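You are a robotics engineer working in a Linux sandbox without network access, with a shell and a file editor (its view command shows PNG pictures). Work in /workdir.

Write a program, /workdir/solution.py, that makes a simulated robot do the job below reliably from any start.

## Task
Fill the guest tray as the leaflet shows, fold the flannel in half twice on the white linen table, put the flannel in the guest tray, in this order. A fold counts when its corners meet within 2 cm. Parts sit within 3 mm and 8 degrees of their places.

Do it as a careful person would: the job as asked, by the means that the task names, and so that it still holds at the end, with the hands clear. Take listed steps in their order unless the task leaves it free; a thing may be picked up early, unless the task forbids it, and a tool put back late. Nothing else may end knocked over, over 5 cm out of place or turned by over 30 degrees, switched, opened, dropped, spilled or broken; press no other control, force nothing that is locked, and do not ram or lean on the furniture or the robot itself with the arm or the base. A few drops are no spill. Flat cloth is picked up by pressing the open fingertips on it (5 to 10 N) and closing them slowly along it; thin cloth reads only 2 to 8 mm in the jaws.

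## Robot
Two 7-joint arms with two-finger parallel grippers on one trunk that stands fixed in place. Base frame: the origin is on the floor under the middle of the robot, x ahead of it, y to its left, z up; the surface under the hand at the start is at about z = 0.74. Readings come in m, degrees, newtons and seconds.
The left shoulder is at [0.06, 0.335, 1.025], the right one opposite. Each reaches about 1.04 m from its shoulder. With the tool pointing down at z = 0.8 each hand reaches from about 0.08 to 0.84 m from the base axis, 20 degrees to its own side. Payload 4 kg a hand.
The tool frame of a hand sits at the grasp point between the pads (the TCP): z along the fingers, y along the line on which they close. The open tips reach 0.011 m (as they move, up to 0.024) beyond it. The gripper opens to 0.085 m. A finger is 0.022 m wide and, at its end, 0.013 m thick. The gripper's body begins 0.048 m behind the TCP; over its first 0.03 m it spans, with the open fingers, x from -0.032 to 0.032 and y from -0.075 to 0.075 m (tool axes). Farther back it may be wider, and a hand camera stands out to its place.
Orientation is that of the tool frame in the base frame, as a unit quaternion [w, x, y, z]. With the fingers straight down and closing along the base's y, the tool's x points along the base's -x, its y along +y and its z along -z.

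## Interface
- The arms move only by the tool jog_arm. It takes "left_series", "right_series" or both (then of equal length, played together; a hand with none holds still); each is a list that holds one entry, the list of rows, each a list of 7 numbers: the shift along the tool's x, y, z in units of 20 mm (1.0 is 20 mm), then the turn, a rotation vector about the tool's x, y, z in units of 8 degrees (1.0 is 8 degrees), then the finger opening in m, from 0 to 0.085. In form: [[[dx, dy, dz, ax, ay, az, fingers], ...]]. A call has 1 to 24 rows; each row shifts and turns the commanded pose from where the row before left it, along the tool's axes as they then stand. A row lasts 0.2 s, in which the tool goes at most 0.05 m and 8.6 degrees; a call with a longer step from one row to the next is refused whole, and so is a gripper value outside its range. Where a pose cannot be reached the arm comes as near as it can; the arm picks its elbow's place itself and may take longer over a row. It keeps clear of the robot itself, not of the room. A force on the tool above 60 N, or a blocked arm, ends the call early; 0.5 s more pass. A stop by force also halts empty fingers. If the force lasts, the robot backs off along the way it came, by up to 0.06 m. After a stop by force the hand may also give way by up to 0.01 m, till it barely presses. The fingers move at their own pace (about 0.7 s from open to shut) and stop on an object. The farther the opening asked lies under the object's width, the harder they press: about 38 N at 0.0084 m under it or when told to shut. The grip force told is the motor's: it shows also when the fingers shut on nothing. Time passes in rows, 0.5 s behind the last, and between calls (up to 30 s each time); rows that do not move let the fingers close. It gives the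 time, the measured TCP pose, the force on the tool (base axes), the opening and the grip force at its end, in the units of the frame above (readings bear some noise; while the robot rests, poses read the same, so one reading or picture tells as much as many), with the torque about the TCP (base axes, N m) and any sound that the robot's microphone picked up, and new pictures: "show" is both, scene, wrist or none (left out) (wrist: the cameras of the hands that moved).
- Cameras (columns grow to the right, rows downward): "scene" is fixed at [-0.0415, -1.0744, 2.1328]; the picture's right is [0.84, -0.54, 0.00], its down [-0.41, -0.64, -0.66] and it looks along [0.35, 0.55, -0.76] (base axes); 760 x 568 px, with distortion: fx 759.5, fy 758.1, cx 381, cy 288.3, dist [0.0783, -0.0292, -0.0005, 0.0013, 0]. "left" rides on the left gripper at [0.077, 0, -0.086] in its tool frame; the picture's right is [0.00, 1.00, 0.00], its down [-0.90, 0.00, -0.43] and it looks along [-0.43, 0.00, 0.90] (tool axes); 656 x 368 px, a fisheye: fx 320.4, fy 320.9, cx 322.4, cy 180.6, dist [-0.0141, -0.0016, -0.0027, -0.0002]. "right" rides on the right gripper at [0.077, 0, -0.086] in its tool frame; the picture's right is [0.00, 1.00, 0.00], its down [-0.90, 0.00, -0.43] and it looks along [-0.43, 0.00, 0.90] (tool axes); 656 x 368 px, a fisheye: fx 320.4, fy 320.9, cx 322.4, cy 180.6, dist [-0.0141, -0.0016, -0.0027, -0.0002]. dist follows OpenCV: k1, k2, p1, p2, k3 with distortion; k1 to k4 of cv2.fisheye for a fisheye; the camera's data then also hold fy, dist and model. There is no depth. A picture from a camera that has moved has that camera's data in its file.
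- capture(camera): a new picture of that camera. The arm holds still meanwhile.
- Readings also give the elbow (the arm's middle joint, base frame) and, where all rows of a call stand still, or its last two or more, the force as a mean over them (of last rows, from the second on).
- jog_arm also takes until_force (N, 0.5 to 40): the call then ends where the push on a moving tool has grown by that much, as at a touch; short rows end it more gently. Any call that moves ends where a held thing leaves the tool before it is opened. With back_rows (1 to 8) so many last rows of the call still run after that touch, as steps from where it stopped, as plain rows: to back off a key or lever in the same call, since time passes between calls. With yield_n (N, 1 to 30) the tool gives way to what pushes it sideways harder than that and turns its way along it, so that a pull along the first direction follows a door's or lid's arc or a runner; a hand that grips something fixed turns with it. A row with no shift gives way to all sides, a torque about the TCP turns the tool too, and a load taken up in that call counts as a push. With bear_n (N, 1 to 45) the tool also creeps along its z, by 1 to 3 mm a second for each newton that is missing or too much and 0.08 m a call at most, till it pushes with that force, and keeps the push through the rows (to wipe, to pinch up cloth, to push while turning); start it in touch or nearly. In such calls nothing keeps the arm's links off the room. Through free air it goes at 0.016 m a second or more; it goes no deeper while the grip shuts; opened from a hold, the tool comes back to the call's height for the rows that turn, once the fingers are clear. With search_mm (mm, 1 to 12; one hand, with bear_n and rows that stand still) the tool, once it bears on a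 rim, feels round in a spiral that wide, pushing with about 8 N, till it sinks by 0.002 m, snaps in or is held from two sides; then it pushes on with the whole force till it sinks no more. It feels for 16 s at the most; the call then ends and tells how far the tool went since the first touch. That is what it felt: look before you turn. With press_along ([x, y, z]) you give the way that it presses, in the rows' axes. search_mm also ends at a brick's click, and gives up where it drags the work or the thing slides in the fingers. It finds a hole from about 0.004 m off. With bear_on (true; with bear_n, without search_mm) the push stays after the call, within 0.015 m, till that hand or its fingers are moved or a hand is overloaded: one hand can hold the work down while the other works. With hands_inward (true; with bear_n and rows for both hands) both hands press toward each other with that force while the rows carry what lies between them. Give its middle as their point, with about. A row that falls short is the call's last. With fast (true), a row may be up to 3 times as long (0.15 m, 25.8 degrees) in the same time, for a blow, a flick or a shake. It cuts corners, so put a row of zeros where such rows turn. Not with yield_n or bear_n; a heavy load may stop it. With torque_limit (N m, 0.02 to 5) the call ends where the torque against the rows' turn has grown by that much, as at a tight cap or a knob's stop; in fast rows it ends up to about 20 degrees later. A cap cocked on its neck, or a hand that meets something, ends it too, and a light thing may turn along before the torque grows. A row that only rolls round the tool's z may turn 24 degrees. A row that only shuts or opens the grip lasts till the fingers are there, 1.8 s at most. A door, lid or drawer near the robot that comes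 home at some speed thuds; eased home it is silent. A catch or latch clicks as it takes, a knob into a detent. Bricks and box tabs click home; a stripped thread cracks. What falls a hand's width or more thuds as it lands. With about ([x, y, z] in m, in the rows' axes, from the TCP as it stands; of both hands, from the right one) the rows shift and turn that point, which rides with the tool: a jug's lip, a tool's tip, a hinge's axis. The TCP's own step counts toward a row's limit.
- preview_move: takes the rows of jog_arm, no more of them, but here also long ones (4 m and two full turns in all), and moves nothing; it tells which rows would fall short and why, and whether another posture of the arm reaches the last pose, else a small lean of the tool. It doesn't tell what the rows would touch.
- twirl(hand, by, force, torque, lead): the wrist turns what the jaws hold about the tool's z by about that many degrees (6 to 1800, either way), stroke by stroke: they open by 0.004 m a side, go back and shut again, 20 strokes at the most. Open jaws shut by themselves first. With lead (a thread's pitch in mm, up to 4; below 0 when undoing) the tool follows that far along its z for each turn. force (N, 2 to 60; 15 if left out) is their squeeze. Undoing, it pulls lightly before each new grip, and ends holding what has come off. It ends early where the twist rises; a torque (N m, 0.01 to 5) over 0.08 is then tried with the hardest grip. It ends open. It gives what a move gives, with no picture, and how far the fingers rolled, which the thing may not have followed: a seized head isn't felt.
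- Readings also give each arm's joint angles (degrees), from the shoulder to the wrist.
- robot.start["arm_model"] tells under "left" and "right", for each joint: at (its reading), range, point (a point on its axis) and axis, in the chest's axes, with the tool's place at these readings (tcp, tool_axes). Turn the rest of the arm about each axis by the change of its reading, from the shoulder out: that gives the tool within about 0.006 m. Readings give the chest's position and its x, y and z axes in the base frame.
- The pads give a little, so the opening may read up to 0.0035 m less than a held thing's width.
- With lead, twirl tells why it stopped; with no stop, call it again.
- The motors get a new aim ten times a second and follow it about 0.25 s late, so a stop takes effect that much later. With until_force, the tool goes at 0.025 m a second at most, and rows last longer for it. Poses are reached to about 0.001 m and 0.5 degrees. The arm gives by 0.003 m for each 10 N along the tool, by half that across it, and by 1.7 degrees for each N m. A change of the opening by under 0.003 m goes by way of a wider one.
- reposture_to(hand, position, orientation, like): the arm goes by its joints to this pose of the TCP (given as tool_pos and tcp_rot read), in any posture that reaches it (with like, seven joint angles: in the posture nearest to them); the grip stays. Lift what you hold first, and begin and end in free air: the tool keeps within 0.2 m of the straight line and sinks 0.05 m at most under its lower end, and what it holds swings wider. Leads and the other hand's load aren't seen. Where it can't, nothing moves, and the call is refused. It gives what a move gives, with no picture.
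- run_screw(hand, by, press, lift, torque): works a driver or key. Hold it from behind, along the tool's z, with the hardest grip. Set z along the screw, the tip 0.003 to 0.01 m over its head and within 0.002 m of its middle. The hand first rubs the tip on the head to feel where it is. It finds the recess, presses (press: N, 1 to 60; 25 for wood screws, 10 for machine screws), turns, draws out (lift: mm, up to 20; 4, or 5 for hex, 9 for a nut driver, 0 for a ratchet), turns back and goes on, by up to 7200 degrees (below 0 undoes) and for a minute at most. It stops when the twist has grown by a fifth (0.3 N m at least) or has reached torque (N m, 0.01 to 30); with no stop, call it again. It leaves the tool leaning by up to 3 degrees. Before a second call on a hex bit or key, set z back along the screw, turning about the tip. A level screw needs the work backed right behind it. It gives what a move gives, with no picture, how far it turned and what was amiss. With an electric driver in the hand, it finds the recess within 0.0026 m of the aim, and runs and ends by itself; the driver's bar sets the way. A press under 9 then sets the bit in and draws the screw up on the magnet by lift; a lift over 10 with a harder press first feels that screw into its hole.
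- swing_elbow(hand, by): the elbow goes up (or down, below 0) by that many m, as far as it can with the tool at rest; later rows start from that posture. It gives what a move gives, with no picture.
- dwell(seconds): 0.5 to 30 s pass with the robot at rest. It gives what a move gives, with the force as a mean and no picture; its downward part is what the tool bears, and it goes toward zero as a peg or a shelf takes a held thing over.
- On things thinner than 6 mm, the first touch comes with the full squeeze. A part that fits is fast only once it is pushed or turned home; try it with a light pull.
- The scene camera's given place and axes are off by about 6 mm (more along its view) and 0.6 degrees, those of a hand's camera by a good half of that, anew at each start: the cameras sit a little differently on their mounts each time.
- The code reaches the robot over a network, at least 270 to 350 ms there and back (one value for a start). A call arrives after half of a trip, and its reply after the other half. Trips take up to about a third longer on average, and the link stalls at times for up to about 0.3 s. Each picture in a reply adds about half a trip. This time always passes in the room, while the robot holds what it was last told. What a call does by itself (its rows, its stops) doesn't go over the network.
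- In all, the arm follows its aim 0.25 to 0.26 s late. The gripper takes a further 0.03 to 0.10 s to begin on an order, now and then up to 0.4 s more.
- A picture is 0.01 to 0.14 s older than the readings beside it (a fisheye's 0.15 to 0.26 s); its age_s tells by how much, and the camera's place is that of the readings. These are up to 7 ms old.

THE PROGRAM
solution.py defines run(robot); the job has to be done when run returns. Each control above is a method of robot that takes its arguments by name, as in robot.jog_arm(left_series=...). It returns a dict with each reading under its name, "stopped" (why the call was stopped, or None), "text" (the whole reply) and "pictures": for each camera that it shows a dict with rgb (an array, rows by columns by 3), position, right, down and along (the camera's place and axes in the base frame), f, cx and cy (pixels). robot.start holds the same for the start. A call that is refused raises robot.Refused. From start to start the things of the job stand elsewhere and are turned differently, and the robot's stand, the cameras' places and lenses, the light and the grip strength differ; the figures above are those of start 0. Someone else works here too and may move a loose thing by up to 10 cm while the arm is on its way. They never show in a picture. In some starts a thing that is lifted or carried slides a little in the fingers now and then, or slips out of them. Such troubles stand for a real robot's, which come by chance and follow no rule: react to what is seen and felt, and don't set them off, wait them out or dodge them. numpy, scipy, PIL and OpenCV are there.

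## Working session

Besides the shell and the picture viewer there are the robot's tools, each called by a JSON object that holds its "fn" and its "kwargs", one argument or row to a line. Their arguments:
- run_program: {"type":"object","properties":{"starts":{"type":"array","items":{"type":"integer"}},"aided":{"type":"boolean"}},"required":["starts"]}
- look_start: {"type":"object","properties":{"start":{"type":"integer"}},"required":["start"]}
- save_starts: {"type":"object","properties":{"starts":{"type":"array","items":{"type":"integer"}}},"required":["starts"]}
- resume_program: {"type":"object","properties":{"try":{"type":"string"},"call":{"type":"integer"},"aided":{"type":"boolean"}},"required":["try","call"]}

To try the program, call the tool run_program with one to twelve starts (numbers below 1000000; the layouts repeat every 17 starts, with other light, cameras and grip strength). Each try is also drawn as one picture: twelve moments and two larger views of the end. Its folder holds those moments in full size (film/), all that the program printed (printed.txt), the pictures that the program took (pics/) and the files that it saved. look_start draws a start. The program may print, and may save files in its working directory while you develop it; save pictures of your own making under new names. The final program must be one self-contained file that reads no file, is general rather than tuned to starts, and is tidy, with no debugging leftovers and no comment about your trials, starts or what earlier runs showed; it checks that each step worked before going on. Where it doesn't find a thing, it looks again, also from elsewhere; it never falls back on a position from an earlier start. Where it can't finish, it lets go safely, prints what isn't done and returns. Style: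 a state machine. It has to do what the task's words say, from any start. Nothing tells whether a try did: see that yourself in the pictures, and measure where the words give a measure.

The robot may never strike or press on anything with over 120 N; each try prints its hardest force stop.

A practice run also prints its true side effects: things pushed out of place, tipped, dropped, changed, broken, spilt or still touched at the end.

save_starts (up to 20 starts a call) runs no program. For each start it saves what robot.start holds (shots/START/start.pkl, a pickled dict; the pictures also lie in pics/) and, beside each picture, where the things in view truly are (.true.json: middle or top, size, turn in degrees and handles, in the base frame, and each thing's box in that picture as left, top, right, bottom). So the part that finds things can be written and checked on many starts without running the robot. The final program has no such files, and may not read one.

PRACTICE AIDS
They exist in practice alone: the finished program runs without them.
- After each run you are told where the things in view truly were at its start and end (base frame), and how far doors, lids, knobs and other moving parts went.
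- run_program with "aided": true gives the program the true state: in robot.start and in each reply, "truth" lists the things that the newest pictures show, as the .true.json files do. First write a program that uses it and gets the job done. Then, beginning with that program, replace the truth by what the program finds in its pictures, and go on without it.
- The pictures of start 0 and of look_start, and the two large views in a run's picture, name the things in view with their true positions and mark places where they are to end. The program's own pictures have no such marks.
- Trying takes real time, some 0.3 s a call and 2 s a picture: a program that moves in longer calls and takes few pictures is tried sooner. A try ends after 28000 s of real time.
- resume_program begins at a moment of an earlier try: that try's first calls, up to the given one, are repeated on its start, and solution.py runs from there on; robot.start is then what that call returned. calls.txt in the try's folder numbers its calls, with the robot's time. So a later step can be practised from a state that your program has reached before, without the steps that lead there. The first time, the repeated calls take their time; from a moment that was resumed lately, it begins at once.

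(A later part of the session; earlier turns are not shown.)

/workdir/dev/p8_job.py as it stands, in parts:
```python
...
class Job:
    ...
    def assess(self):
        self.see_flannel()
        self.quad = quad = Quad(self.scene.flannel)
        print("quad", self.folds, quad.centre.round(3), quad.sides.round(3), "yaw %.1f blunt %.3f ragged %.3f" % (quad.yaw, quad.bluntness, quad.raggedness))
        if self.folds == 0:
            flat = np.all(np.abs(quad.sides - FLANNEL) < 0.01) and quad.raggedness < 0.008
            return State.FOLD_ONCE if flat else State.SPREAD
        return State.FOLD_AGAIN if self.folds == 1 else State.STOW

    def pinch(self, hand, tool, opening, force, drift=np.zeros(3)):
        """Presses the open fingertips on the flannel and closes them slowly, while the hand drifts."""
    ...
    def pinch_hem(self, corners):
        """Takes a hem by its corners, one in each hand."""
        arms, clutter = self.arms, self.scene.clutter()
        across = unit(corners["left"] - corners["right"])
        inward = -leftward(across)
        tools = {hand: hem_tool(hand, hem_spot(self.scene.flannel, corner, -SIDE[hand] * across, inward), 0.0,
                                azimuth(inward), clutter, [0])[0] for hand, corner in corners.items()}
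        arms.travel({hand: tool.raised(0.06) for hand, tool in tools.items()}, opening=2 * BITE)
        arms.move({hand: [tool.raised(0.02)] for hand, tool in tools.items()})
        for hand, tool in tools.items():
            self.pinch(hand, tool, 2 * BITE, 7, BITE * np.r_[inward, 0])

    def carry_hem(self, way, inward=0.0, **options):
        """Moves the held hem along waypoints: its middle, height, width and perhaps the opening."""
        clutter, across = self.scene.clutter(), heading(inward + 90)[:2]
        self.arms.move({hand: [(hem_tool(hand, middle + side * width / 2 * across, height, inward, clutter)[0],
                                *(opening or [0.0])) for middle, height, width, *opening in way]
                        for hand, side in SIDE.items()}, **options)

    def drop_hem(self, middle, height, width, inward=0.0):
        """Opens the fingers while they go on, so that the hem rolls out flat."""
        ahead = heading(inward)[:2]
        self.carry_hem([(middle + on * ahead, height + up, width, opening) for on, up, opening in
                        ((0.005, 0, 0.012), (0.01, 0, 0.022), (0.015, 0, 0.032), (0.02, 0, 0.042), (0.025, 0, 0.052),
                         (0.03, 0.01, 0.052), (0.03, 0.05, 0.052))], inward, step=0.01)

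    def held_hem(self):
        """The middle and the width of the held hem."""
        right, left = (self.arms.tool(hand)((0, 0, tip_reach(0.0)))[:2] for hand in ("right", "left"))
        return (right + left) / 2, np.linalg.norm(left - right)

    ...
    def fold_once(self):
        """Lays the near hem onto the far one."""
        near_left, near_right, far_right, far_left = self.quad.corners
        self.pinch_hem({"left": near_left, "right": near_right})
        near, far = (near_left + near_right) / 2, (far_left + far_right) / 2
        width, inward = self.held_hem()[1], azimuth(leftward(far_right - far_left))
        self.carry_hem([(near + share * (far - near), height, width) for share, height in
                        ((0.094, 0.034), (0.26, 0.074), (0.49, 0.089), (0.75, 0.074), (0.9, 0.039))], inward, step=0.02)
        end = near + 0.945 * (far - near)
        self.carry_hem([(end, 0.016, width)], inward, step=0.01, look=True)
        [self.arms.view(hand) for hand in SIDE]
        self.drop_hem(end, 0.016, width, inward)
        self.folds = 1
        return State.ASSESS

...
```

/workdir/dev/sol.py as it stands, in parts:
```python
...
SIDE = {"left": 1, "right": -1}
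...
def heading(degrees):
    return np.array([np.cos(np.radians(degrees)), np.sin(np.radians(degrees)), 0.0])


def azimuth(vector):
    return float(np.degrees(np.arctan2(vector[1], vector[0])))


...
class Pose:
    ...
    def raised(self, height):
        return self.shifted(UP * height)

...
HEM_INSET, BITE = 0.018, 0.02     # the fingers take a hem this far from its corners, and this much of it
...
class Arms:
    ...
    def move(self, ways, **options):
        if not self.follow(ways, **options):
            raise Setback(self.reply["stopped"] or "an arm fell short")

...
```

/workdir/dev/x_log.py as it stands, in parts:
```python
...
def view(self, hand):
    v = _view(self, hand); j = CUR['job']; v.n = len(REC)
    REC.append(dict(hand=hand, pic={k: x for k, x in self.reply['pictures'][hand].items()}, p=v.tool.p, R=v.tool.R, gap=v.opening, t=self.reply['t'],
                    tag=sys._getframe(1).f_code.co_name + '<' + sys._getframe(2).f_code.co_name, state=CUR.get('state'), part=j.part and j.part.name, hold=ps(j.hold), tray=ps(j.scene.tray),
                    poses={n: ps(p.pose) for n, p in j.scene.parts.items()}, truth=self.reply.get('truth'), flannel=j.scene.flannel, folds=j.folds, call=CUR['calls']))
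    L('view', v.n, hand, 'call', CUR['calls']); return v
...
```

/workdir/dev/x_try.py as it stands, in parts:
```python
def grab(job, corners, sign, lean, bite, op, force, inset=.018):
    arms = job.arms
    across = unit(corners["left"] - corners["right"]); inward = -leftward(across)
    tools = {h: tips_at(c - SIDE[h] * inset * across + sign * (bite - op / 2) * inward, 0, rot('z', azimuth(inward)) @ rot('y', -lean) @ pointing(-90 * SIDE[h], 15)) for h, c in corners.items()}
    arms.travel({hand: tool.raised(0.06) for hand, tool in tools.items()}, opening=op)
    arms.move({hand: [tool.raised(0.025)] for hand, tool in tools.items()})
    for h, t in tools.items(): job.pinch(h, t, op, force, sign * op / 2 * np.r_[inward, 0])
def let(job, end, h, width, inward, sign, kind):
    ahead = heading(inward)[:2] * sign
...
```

```bash
cd /workdir && cat dev/p3_view.py dev/p4_fit.py
```

```text
# ---------------------------------------------------------------------------
# Pictures
# ---------------------------------------------------------------------------

# Hue, its spread, the least saturation and the greatest brightness.
COLOURS = {"wood": (63, 8, 0.3, 2.0), "yellow": (77, 6, 0.42, 2.0), "orange": (55, 12, 0.42, 2.0),
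           "brown": (46, 13, 0.16, 0.55), "pink": (26, 16, 0.12, 2.0), "green": (156, 22, 0.14, 2.0),
           "teal": (-151, 14, 0.3, 2.0), "blue": (-115, 16, 0.2, 2.0)}


def gaze(target, facing, distance, slant=0.0):
    """The tool pose whose camera looks at `target`; `slant` swings the look towards `facing`."""
    R = pointing(facing, np.degrees(np.arcsin(-CAMERA_AXIS[0])) + slant)
    return Pose(np.asarray(target) - R @ (distance * CAMERA_AXIS + CAMERA), R)


class Camera:
    """What is learnt about one hand camera: how it sits on its mount, and its colour cast."""

    def __init__(self):
        self.mount = np.zeros(6)
        self.white = None


def nudge(step):
    """The small motion given by a shift and a rotation vector."""
    return Pose(step[:3], Rotation.from_rotvec(step[3:]).as_matrix())


class Sheet:
    """A raster on the table: rows run along x, columns along y."""

    def __init__(self, low, high, cell):
        self.low, self.cell = np.array(low[:2]), cell
        self.xy = np.stack(np.meshgrid(*(np.arange(a, b, cell) for a, b in zip(low[:2], high[:2])), indexing="ij"), -1)

    def points(self, height):
        return np.dstack([self.xy, np.full(self.xy.shape[:2], TABLE + height)])

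    def lay(self, views, image_of, height):
        """The views' images as they fall on the plane at `height`, averaged, and where any is seen."""
        total, count = np.zeros((2, *self.xy.shape[:2]), np.float32)
        for view in views:
            pixels = view.project(self.points(height))
            seen = view.sees(pixels)
            total += seen * view.sample(image_of(view).astype(np.float32), pixels)
            count += seen
        return total / np.maximum(count, 1), count > 0

    def stencil(self, prism, yaw, reach):
        """The distance from the prism's side for the cells around a middle one."""
        ticks = np.arange(-int(reach / self.cell), int(reach / self.cell) + 1) * self.cell
        cells = np.stack(np.meshgrid(ticks, ticks, [-1.0], indexing="ij"), -1)[:, :, 0]
        return distance_to(prism._replace(wall=0.0), cells @ rot("z", yaw))


class View:
    """One picture of a hand camera."""

    def __init__(self, picture, camera, tool, opening):
        self.rgb, self.camera, self.tool = np.asarray(picture["rgb"]), camera, tool
        # The place that comes with the picture is offset against the tool's reading, which the hand goes by.
        self.given = Pose(tool(CAMERA), np.array([picture[k] for k in ("right", "down", "along")]).T)
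        self.focal = np.array([picture["f"], picture["fy"]])
        self.centre = np.array([picture["cx"], picture["cy"]])
        self.warp = np.r_[np.asarray(picture["dist"])[::-1], 1.0]
        self.opening = opening
        self.clear = self.clear_of_hand()
        self.tones = self.balanced()

    @property
    def pose(self):
        return self.given * nudge(self.camera.mount)

    def project(self, points, mount=None):
        pose = self.pose if mount is None else self.given * nudge(mount)
        local = pose.inverse()(points)
        radius = np.hypot(local[..., 0], local[..., 1]) + 1e-12
        angle = np.arctan2(radius, local[..., 2])
        bent = angle * np.polyval(self.warp, np.minimum(angle, 1.3) ** 2)
        return local[..., :2] * (bent / radius)[..., None] * self.focal + self.centre

    def silhouette(self, clouds, grow=0):
        """The pixels covered by convex clouds of points."""
        mask = np.zeros(self.rgb.shape[:2], np.uint8)
        for cloud in clouds:
            cv2.fillConvexPoly(mask, cv2.convexHull(np.round(self.project(cloud)).astype(np.int32)), 1)
        return cv2.dilate(mask, np.ones((2 * grow + 1,) * 2, np.uint8)) > 0

    def clear_of_hand(self):
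        """The pixels that show the room rather than the hand or the lens's rim."""
        y, tip = self.opening / 2, tip_reach(self.opening)
        clouds = [self.tool(list(product(*box))) for box in hand_boxes(self.opening)[:6]]
        clouds.append(self.tool(list(product((-0.02, 0.02), (-0.035, 0.035), (-0.052, -0.07)))))
        for side in (-1, 1):
            link = [(x, side * at, z) for x in (-0.019, 0.019) for at, z in
                    ((y, tip - 0.044), (y + 0.014, tip - 0.044), (0.006, -0.077), (0.02, -0.077))]
            clouds.append(self.tool(link))
        rows, columns = np.indices(self.rgb.shape[:2])
        inside = np.hypot(columns - self.centre[0], rows - self.centre[1]) < 315
        inside[:3] = inside[-3:] = False
        return inside & ~self.silhouette(clouds, 4 if self.camera.mount.any() else 14)

    def balanced(self):
        """Brightness, red against green and yellow against blue, with the table's white as (1, 0, 0)."""
        smooth = cv2.GaussianBlur(self.rgb.astype(np.float32), (0, 0), 0.7)
        if self.camera.white is None:
            pixels = self.project(Sheet((0.45, -0.5), (0.78, 0.6), 0.01).points(0.0))
            colours = self.sample(smooth, pixels[self.sees(pixels)])
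            white = np.median(colours[colours[:, 2] >= np.percentile(colours[:, 2], 70)], axis=0)
            self.camera.white = white / white.mean()
        red, green, blue = cv2.split(smooth / self.camera.white)
        level = max(10.0, np.percentile(np.maximum(red, green)[self.clear], 75))
        return np.dstack([(red + green + blue) / 3, red - green, (red + green) / 2 - blue]) / np.float32(level)

    @cached_property
    def colours(self):
        """Hue, saturation and brightness of each pixel."""
        light, reddish, yellowish = cv2.split(cv2.GaussianBlur(self.tones, (0, 0), 1.0))
        return np.degrees(np.arctan2(yellowish, reddish)), np.hypot(reddish, yellowish) / (light + 0.04), light

    def coloured(self, name):
        """The pixels that have the named colour."""
        hue, saturation, light = self.colours
        middle, spread, least, brightest = COLOURS[name]
        return (np.abs(wrap(hue - middle)) < spread) & (saturation > least) & (light < brightest)

    def sample(self, image, pixels):
        flat = pixels.reshape(-1, 2).astype(np.float32)
        padded = np.resize(flat, (-(-len(flat) // 1024), 1024, 2))
        values = cv2.remap(image, padded[..., 0], padded[..., 1], cv2.INTER_LINEAR)
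        return values.reshape(-1, *image.shape[2:])[:len(flat)].reshape(pixels.shape[:-1] + image.shape[2:])

    def sees(self, pixels, mask=None):
        return self.sample((self.clear if mask is None else mask).astype(np.uint8), pixels) > 0


# ---------------------------------------------------------------------------
# Fitting shapes to pictures
# ---------------------------------------------------------------------------

TONE_WEIGHTS = np.array([0.5, 3.0, 2.0])
FAINTEST_EDGE = 0.025
# How far a shape is expected to be off: shift along and turn about its x, y and z (radians).
SLIDING = np.array([0.02, 0.02, 0, 0, 0, 0])
TURNING = np.array([0.02, 0.02, 0, 0, 0, 0.3])
MOUNT_PLAY = np.array([0.005, 0.005, 0.005, 0.01, 0.01, 0.01])

# `share` of the `count` points of the shape's edges that are in view lie on edges of the pictures.
Match = namedtuple("Match", "pose share count")


def contour(view, edge, pose):
    """Points along an edge as the view sees it, and the same a little farther along."""
    line = edge.points
    if edge.solid:
        rays = unit(view.pose.inverse()(pose(line)))
        ahead = unit(rays.mean(0))
        across = unit(np.cross(ahead, (0.1, 1.0, 0.0)))
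        flat = rays @ np.array([across, np.cross(ahead, across)]).T / np.maximum(rays @ ahead, 0.02)[:, None]
        line = line[cv2.convexHull(flat.astype(np.float32), returnPoints=False)[:, 0]]
    line = np.vstack([line, line[:1]])
    along = np.r_[0, np.cumsum(np.linalg.norm(np.diff(view.project(pose(line)), axis=0), axis=1))]
    at = np.linspace(0, along[-1], max(12, int(along[-1] / 3)), endpoint=False)
    return [np.array([np.interp((at + ahead) % along[-1], along, c) for c in line.T]).T for ahead in (0, -2, 2)]


def edge_points(view, edges, pose, hidden, reach):
    """Looks for a shape's edges within `reach` pixels of where they should be.

    Gives the shape's points that are in view, their normals in the picture, the places
    found for them, and whether an edge was found there.
    """
    found = []
    for index, edge in enumerate(edges):
        points, before, after = contour(view, edge, pose)
        pixels = view.project(pose(points))
        normals = unit(view.project(pose(after)) - view.project(pose(before)))[:, ::-1] * [1, -1]
        normals *= np.sign(np.sum(normals * (pixels - pixels.mean(0))))
        free = view.clear & ~view.silhouette([pose(e.points) for e in edges[index + 1:] if e.solid]) & ~hidden
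        keep = view.sees(pixels + 2 * normals, free) & view.sees(pixels - 2 * normals, free)
        if not keep.any():
            continue
        points, pixels, normals = points[keep], pixels[keep], normals[keep]
        steps = np.arange(-reach - 1.5, reach + 1.6, 0.5)
        probes = pixels[:, None] + steps[:, None] * normals[:, None]
        profile = view.sample(view.tones, probes)
        slope = profile[:, :-4] - profile[:, 4:]
        strength = np.linalg.norm(slope * TONE_WEIGHTS, axis=-1) if edge.contrast is None else slope @ edge.contrast
        strength, steps = strength * view.sees(probes, free)[:, 2:-2], steps[2:-2]
        best = 1 + np.argmax((strength * np.exp(-0.5 * (steps / reach) ** 2))[:, 1:-1], axis=1)
        low, peak, high = (strength[np.arange(len(best)), best + k] for k in (-1, 0, 1))
        offset = steps[best] + 0.5 * np.clip(0.5 * (high - low) / np.maximum(2 * peak - low - high, 1e-6), -1, 1)
        found.append((points, normals, pixels + offset[:, None] * normals,
                      (peak > FAINTEST_EDGE) & (peak > 0.97 * np.maximum(low, high))))
    return [np.concatenate(column) for column in zip(*found)]


def fit(views, edges, pose, play, reaches=(10, 6, 4, 2.5, 2), others=(), frame=None, calibrate=False):
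    """Moves a shape till its edges lie on those in the pictures.

    `play` counts along the axes of `frame`, else the shape's own.  `others` are clouds
    that may hide it.  With `calibrate` the cameras' mounts are fitted as well.
    """
    frame = frame or pose
    inner = frame.inverse() * pose
    cameras = list({view.camera: None for view in views}) if calibrate else []
    scale = np.concatenate([play] + [MOUNT_PLAY] * len(cameras))
    free = np.flatnonzero(scale)
    state = np.concatenate([np.zeros(6)] + [camera.mount for camera in cameras])
    hidden = [view.silhouette(others, 3) for view in views]

    def misses(state):
        moved = frame * nudge(state[:6]) * inner
        mounts = dict(zip(cameras, state[6:].reshape(-1, 6)))
        return np.concatenate([np.sum((view.project(moved(points), mounts.get(view.camera)) - aims) * normals, axis=1)
                               for view, (points, normals, aims, _) in sightings])

    for reach in reaches:
        sightings = [(view, edge_points(view, edges, pose, mask, reach)) for view, mask in zip(views, hidden)]
        sightings = [(view, found) for view, found in sightings if found]
        if not sightings:
            return Match(pose, 0.0, 0)
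        valid = np.concatenate([found[3] for _, found in sightings])
        miss = misses(state)
        slopes = np.array([misses(state + 1e-3 * scale * (np.arange(len(state)) == i)) - miss for i in free]).T * 1e3
        step = np.zeros(len(free))
        for _ in range(4):
            weights = valid / (1 + ((miss + slopes @ step) / max(0.5, reach / 4)) ** 2)
            step = -np.linalg.solve(slopes.T * weights @ slopes + np.eye(len(free)),
                                    slopes.T * weights @ miss + state[free] / scale[free])
        state[free] += step * scale[free]
        pose = frame * nudge(state[:6]) * inner
        for camera, mount in zip(cameras, state[6:].reshape(-1, 6)):
            camera.mount = mount.copy()
    return Match(pose, float(np.mean(valid & (np.abs(misses(state)) < 1.3))), len(valid))


# ---------------------------------------------------------------------------
# Finding the table's edge, the tray and the parts
# ---------------------------------------------------------------------------

WORKSPACE = ((0.28, -0.78), (1.06, 0.8))


def peaks(sheet, evidence, kernels, count):
    """The poses at which a kernel (given for each yaw) fits the evidence best, with their scores."""
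    scores = np.array([cv2.filter2D(evidence, -1, kernel.astype(np.float32), borderType=cv2.BORDER_CONSTANT)
                       for kernel in kernels.values()])
    best, found = scores.max(0), []
    for _ in range(count):
        cell = np.unravel_index(np.argmax(best), best.shape)
        found.append((upright(sheet.xy[cell], list(kernels)[np.argmax(scores[:, cell[0], cell[1]])]), best[cell]))
        best = np.where(np.linalg.norm(sheet.xy - sheet.xy[cell], axis=-1) < 0.03, -np.inf, best)
    return found


def balance(positive, negative):
    return positive / positive.sum() - negative / negative.sum()


def spot_tray(views):
    """Where the tray seems to be, both ways round."""
    sheet = Sheet(*WORKSPACE, 0.005)
    wood, _ = sheet.lay(views, lambda view: view.coloured("wood"), 0.02)
    stencils = {yaw: sheet.stencil(TRAY_PRISMS[0][1], yaw, 0.23) for yaw in range(-90, 90, 3)}
    (pose, score), = peaks(sheet, wood, {yaw: balance((d < 0) & (d > -0.04), (d > 0) & (d < 0.02))
                                         for yaw, d in stencils.items()}, 1)
    return [pose, pose * Pose(R=rot("z", 180))] if score > 0.35 else []


def spot_part(views, part, region, others):
    """Places within the region at which the part may stand."""
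    prism, sheet = part.prisms[0], Sheet(*region, 0.002)
    stencils = {yaw: sheet.stencil(prism, yaw, 0.06) for yaw in (range(-90, 90, 10) if part.oblong else [0])}
    if part.colour:
        kernels = {yaw: balance(d < 0, (d > 0.012) & (d < 0.025)) for yaw, d in stencils.items()}
    else:
        kernels = {yaw: balance(np.abs(d + 0.002) < 0.002, np.abs(np.abs(d + 0.002) - 0.008) < 0.003)
                   for yaw, d in stencils.items()}
    places = []
    for view in views:
        free = ~view.silhouette(others, 3)
        image = patches(view.coloured(part.colour) & free) if part.colour else bright_lines(view) * free
        evidence, _ = sheet.lay([view], lambda _: image, prism.top / 2 if part.colour else prism.top)
        places += [(score, pose) for pose, score in peaks(sheet, evidence, kernels, 3) if score > 0.15]
    distinct = []
    for _, pose in sorted(places, key=lambda place: -place[0]):
        if all(np.linalg.norm(pose.p - other.p) > 0.008 for other in distinct):
            distinct.append(pose)
    return distinct[:8]


def patches(mask):
    """The mask without specks, and with the gaps and holes in its patches filled."""
    mask = cv2.morphologyEx(mask.astype(np.uint8), cv2.MORPH_OPEN, np.ones((2, 2), np.uint8))
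    mask = cv2.morphologyEx(mask, cv2.MORPH_CLOSE, np.ones((11, 11), np.uint8))
    for outline in cv2.findContours(mask, cv2.RETR_EXTERNAL, cv2.CHAIN_APPROX_SIMPLE)[0]:
        cv2.fillConvexPoly(mask, cv2.convexHull(outline), 1)
    return mask


def bright_lines(view):
    """How clearly each pixel lies on a thin white line."""
    light = view.tones[..., 0]
    lines = cv2.morphologyEx(light, cv2.MORPH_TOPHAT, cv2.getStructuringElement(cv2.MORPH_ELLIPSE, (11, 11)))
    return np.clip(lines / (0.12 * light + 0.01), 0, 1) * (view.colours[1] < 0.12) * (light > 0.55)


def colour_share(views, part, pose, others):
    """How much of the part's place in the pictures has its colour."""
    good = total = 0
    for view in views:
        place = (view.silhouette([pose(part.bodies[0])]) & view.clear
                 & ~view.silhouette([pose(cloud) for cloud in part.bodies[1:]] + list(others)))
        fitting = view.coloured(part.colour) if part.colour else (view.colours[1] < 0.15) & (view.colours[2] > 0.3)
        good, total = good + np.sum(place & fitting), total + np.sum(place)
    return good / max(total, 1)


def confirm(views, part, pose, others=(), reaches=(10, 6, 4, 2.5, 2)):
    """Fits the part near `pose`; None if it isn't there."""
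    match = fit(views, part.edges, pose, TURNING if part.oblong else SLIDING, reaches, others)
    convincing = match.count >= 20 and match.share > 0.55 and colour_share(views, part, match.pose, others) > 0.25
    return match if convincing else None


def find_table_edge(views):
    """The x of the table's near edge."""
    sheet = Sheet((0.26, -0.5), (0.52, 0.6), 0.001)
    places = []
    for view in views:
        light, seen = sheet.lay([view], lambda view: view.tones[..., 0], 0.0)
        rise = (light[4:] - light[:-4]) * cv2.erode(seen.astype(np.uint8), np.ones((9, 9), np.uint8))[2:-2]
        places += list(sheet.xy[2 + np.argmax(rise, axis=0), 0, 0][rise.max(0) > 0.15])
    return float(np.median(places)) if len(places) > 100 else None
```

```bash
cd /workdir && cat dev/x_log.py dev/x_cloth.py dev/x_resume.py dev/cloth_show.py dev/build.sh dev/data.py
```

```text
# ---- development logging (not part of the final program) ----
import pickle, sys, time, traceback
LOG = open('log.txt', 'w'); REC = []; CUR = {}
def L(*a):
    print('%6.1f' % CUR['job'].arms.reply['t'], *a, file=LOG, flush=True)
def ps(P): return None if P is None else (P.p, P.R)
def mm(v): return '[' + ' '.join('%.1f' % (x * 1e3) for x in v) + ']'
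def dg(R): return '[' + ' '.join('%.1f' % x for x in np.degrees(Rotation.from_matrix(R).as_rotvec())) + ']'
_view = Arms.view
def view(self, hand):
    v = _view(self, hand); j = CUR['job']; v.n = len(REC)
    REC.append(dict(hand=hand, pic={k: x for k, x in self.reply['pictures'][hand].items()}, p=v.tool.p, R=v.tool.R, gap=v.opening, t=self.reply['t'],
                    tag=sys._getframe(1).f_code.co_name + '<' + sys._getframe(2).f_code.co_name, state=CUR.get('state'), part=j.part and j.part.name, hold=ps(j.hold), tray=ps(j.scene.tray),
                    poses={n: ps(p.pose) for n, p in j.scene.parts.items()}, truth=self.reply.get('truth'), flannel=j.scene.flannel, folds=j.folds, call=CUR['calls']))
    L('view', v.n, hand, 'call', CUR['calls']); return v
Arms.view = view
_call = Arms.call
def call(self, control, **k):
    _call(self, control, **k); CUR['calls'] += 1; reply = self.reply; hands = [h for h in SIDE if h + '_series' in k or k.get('hand') == h]
    if control != 'jog_arm': L('  ' + control)
    if reply['stopped'] or any(np.linalg.norm(reply[h + '_contact_force']) > 2.5 for h in hands) or 'short' in reply['text']:
        L('  call', CUR['calls'], (reply['stopped'] or '').split('hand): ')[-1][:28], *['%s %s F%s T%s gap %.1f' % (h[0], mm(self.tool(h).p), list(map(float, reply[h + '_contact_force'])), list(map(float, reply[h + '_wrist_torque'])), self.gap(h) * 1e3) for h in hands])
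    TEXT.write('--- %d\n%s\n' % (CUR['calls'], reply['text']))
TEXT = open('texts.txt', 'w'); Arms.call = call
_fit = fit
def fit(views, edges, pose, play, *a, **k):
    m = _fit(views, edges, pose, play, *a, **k); who = sys._getframe(1).f_code.co_name
    if who == 'confirm': who = sys._getframe(2).f_code.co_name
    if who not in ('find_part', '<listcomp>'):
        fr = k.get('frame') or Pose(pose.p)
        d = fr.inverse() * m.pose * pose.inverse() * fr
        name = 'tray' if edges is TRAY_EDGES else next((n for n, p in CUR['job'].scene.parts.items() if p.edges is edges), '?')
        L('  fit', who, name, [getattr(v, 'n', None) for v in views], 'share %.2f n %d' % (m.share, m.count), 'd', mm(d.p), dg(d.R))
    return m
def traced(name):
    f = getattr(Job, name)
    def g(self, *a):
        CUR['state'] = name; L(name.upper(), 'call', CUR['calls'])
        try: r = f(self, *a)
        except Setback as e:
            L('SETBACK', e); raise
        if name == 'choose' and r is State.PICK:
            c = self.carry; L('  plan', self.part.name, c.hand, 'price %.1f tilt %.0f' % (c.price, 180 - c.pick.lean), 'w', c.grip.width, c.grip.xy, 'facing %.0f>%.0f' % (facing_of(c.pick), facing_of(c.place)), 'from', mm(self.part.pose.p), 'to', mm(c.seat.p))
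        return r
    setattr(Job, name, g)
for s in State:
    if hasattr(Job, s.name.lower()): traced(s.name.lower())
_pinch = Job.pinch
def pinch(self, hand, *a, **k):
    try: _pinch(self, hand, *a, **k)
    finally: L('  pinch', hand, 'gap %.1f' % (self.arms.gap(hand) * 1e3), 'tip', mm(self.arms.tool(hand)((0, 0, .024))))
Job.pinch = pinch
def run(robot):
    j = CUR['job'] = Job(robot); CUR['calls'] = 0
    try: globals().get('dev_run', Job.run)(j)
    finally:
        for r in REC: r['pic']['rgb'] = cv2.imencode('.png', np.asarray(r['pic']['rgb']))[1]
        pickle.dump(dict(views=REC, cams={h: (c.mount, c.white) for h, c in j.arms.cameras.items()}, tray=ps(j.scene.tray), edge=j.scene.edge), open('rec.pkl', 'wb'))
def dev_run(job):
    job.survey(); job.run(State.ASSESS)
def restore(job, run, call):
    d = pickle.load(open(f'/workdir/runs/{run}/rec.pkl', 'rb')); r = [r for r in d['views'] if r['call'] <= call][-1]
    for h in SIDE: job.arms.cameras[h].mount, job.arms.cameras[h].white = d['cams'][h]
    S = job.scene; S.edge = d['edge']; S.tray = Pose(*r['tray']); S.flannel = r.get('flannel'); job.folds = r.get('folds', 0)
    for k, p in r['poses'].items():
        S.parts[k].pose = p and Pose(*p)
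        if p and np.linalg.norm(p[0] - S.tray(S.parts[k].seat)) < 0.005: S.seated.add(k)
def snap(job, *hands):
    job.arms.follow({h: [job.arms.tool(h)] for h in hands}, look=True)
    return [job.arms.view(h) for h in hands]
# usage: cloth_show.py RUN:START[:first] ...   ortho crops of every flannel look, then the inspect views
import sys; sys.path.insert(0,'/workdir/dev')
from data import *
N=300; rows=[]; only=[a for a in sys.argv[1:] if a.startswith('f')]
for a in sys.argv[1:]:
    if ':' not in a: continue
    run,st,*first=a.split(':'); R=Rec(run,st); ims=[]
    for n,r in enumerate(R.v):
        if first and n<int(first[0]): continue
        if r['state']=='assess' and r['hand']=='left' and (not only or 'f%d'%r['folds'] in only):
            vs=[R.view(n),R.view(n+1)]; S=R.scene(n); h=LAYER*2**r['folds']
            if not S.find_flannel(vs,h): continue
            o=S.flannel; c=(o.min(0)+o.max(0))/2; half=.16 if r['folds']<2 else .1
            sh=Sheet(c-half,c+half,2*half/N); v=vs[0]
            im=v.sample(bright(v.rgb),v.project(sh.points(h)))[:N,:N].copy()
            to=lambda p:tuple(np.round((p-sh.low)/sh.cell).astype(int)[::-1].tolist())
            for p in o[::6]: cv2.circle(im,to(p),0,(255,0,0),-1)
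            im=im[::-1,::-1].copy(); cv2.putText(im,f'{st} v{n} folds {r["folds"]}',(3,14),0,.45,(255,0,255),1); ims.append(im)
        elif r['state'] in ('inspect',) and (not only or 'fi' in only):
            v=R.view(n); c=v.project(Pose(*r['tray'])(COMPARTMENT)); im=cv2.getRectSubPix(bright(v.rgb),(N,N),tuple(map(float,c)))
            cv2.putText(im,f'{st} v{n}',(3,14),0,.45,(255,0,255),1); ims.append(im)
    rows+=ims
save('a',grid(rows,min(5,len(rows))))
cd /workdir && cat dev/p[1-9]_*.py > dev/sol.py && cat dev/sol.py $1 > solution.py
import sys,glob,pickle,time; sys.path.insert(0,'/workdir/dev')
from cam0 import truth, save, grid
from sol import *
NAMES={'green bottle':'small lotion bottle','blue bottle':'small conditioner bottle','orange bottle':'small shampoo bottle','jar':'cotton pad jar','lid':'jar lid','tumbler':'rinsing tumbler','dish':'guest soap dish','soap':'guest soap'}
def views(i, run='02[12]', cams=None):
    log=pickle.load(open(glob.glob(f'/workdir/runs/{run}_start{i}/views.pkl')[0],'rb'))
    cams=cams or {h:Camera() for h in SIDE}
    return {(e['tag'],e['hand'][0]):View(e['pic'],cams[e['hand']],Pose(e['p'],e['R']),e['gap']) for e in log},cams
def true_tray(i):
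    t=truth(i%17)['guest tray']; return upright(t['centre'],t['yaw']+90)
def true_part(i,name):
    t=truth(i%17)[NAMES[name]]; return upright(t['centre'],t['yaw'])
def bright(im): return np.clip(im*min(3,215/np.percentile(im,95)),0,255).astype(np.uint8)
def calibrated(i):
    p,R,cs=pickle.load(open('/workdir/tmp/calib.pkl','rb'))[i]; cams={h:Camera() for h in SIDE}
    for h in cams: cams[h].mount,cams[h].white=cs[h]
    return views(i,cams=cams)[0],cams,Pose(p,R)
def overlay(v,edges,pose,half=40,zoom=3,centre=None,reach=3,others=()):
    c=v.project(pose(edges[0].points.mean(0)) if centre is None else centre)
    im=cv2.resize(cv2.getRectSubPix(bright(v.rgb),(2*half,2*half),tuple(map(float,c))),None,fx=zoom,fy=zoom,interpolation=cv2.INTER_CUBIC)
    f=edge_points(v,edges,pose,v.silhouette(others,3),reach)
    if f:
        to=lambda q:tuple(np.round((q-c+half)*zoom-.5).astype(int).tolist())
        for q,a,ok in zip(v.project(pose(f[0])),f[2],f[3]):
            cv2.circle(im,to(q),1,(255,0,0),-1)
            if ok: cv2.circle(im,to(a),0,(0,255,0),-1)
    return im
class Rec:
    def __init__(s,run,start):
        s.dir=sorted(glob.glob(f'/workdir/runs/{run}*_start{start}'))[-1]; d=pickle.load(open(s.dir+'/rec.pkl','rb')); s.d=d; s.v=d['views']; s.edge=d['edge']
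        s.cams={h:Camera() for h in SIDE}
        for h in SIDE: s.cams[h].mount,s.cams[h].white=d['cams'][h]
    def view(s,n):
        r=s.v[n]; pic=dict(r['pic']); pic['rgb']=cv2.imdecode(pic['rgb'],1)
        return View(pic,s.cams[r['hand']],Pose(r['p'],r['R']),r['gap'])
    def scene(s,n):
        r=s.v[n]; S=Scene(); S.edge=s.edge; S.tray=r['tray'] and Pose(*r['tray'])
        for k,p in r['poses'].items(): S.parts[k].pose=p and Pose(*p)
        return S
def draw(v,sets,reach=3,text=''):
    im=bright(v.rgb).copy()
    for edges,pose,others in sets:
        f=edge_points(v,edges,pose,v.silhouette(others,3),reach)
        if f:
            for q,a,ok in zip(v.project(pose(f[0])),f[2],f[3]):
                cv2.circle(im,tuple(np.round(q).astype(int).tolist()),1,(0,255,0) if ok and np.linalg.norm(a-q)<1.3 else (255,0,0),-1)
    cv2.putText(im,text,(3,14),0,.5,(255,0,255),1); return im
def recal(R):
    for h in SIDE:
        vs=[R.view(n) for n in range(11) if R.v[n]['hand']==h]
        m=fit(vs,TRAY_EDGES,Pose(*R.v[12]['tray']),TURNING+[0,0,.002,0,0,0],(6,4,3,2,2),calibrate=True)
    return R
```

```bash
cd /workdir
python3 - <<'E'
import re
p='dev/p8_job.py'; s=open(p).read()
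s=s.replace("""azimuth(inward), clutter, [0])[0] for hand, corner in corners.items()}""","""azimuth(inward), clutter, [7])[0] for hand, corner in corners.items()}""")
s=s.replace("""        arms.move({hand: [tool.raised(0.02)] for hand, tool in tools.items()})
        for hand, tool in tools.items():
            self.pinch(hand, tool, 2 * BITE, 7, BITE * np.r_[inward, 0])""","""        arms.move({hand: [tool.raised(0.025)] for hand, tool in tools.items()})
        for hand, tool in tools.items():
            self.pinch(hand, tool, 2 * BITE, 7, BITE * np.r_[inward, 0])""")
a=s.index("    def drop_hem"); b=s.index("    def held_hem")
s=s[:a]+'''    def drop_hem(self, middle, height, width, inward=0.0):
        """Opens the fingers a little and lets them go on, so that the hem rolls out flat."""
        ahead = heading(inward)[:2]
        self.carry_hem([(middle, height, width, 0.016)], inward, still=1)
        self.carry_hem([(middle + on * ahead, height + up, width, 0.03) for on, up in
                        ((0.007, 0), (0.045, 0.006), (0.045, 0.05))], inward, step=0.01)

'''+s[b:]
s=s.replace("""((0.094, 0.034), (0.26, 0.074), (0.49, 0.089), (0.75, 0.074), (0.9, 0.039))], inward, step=0.02)
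        end = near + 0.945 * (far - near)
        self.carry_hem([(end, 0.016, width)], inward, step=0.01, look=True)
        [self.arms.view(hand) for hand in SIDE]
""","""((0.114, 0.034), (0.26, 0.074), (0.49, 0.089), (0.74, 0.074), (0.88, 0.039))], inward, step=0.02)
        end = far - 0.002 * heading(inward)[:2]
        self.carry_hem([(end, 0.016, width)], inward, step=0.01)
""")
s=s.replace("quad.raggedness < 0.008","quad.raggedness < 0.012")
open(p,'w').write(s)
E
sh dev/build.sh "dev/x_log.py dev/x_cloth.py" && python3 -c "import solution"; rm -f log.txt texts.txt
```

```text
(no output)
```

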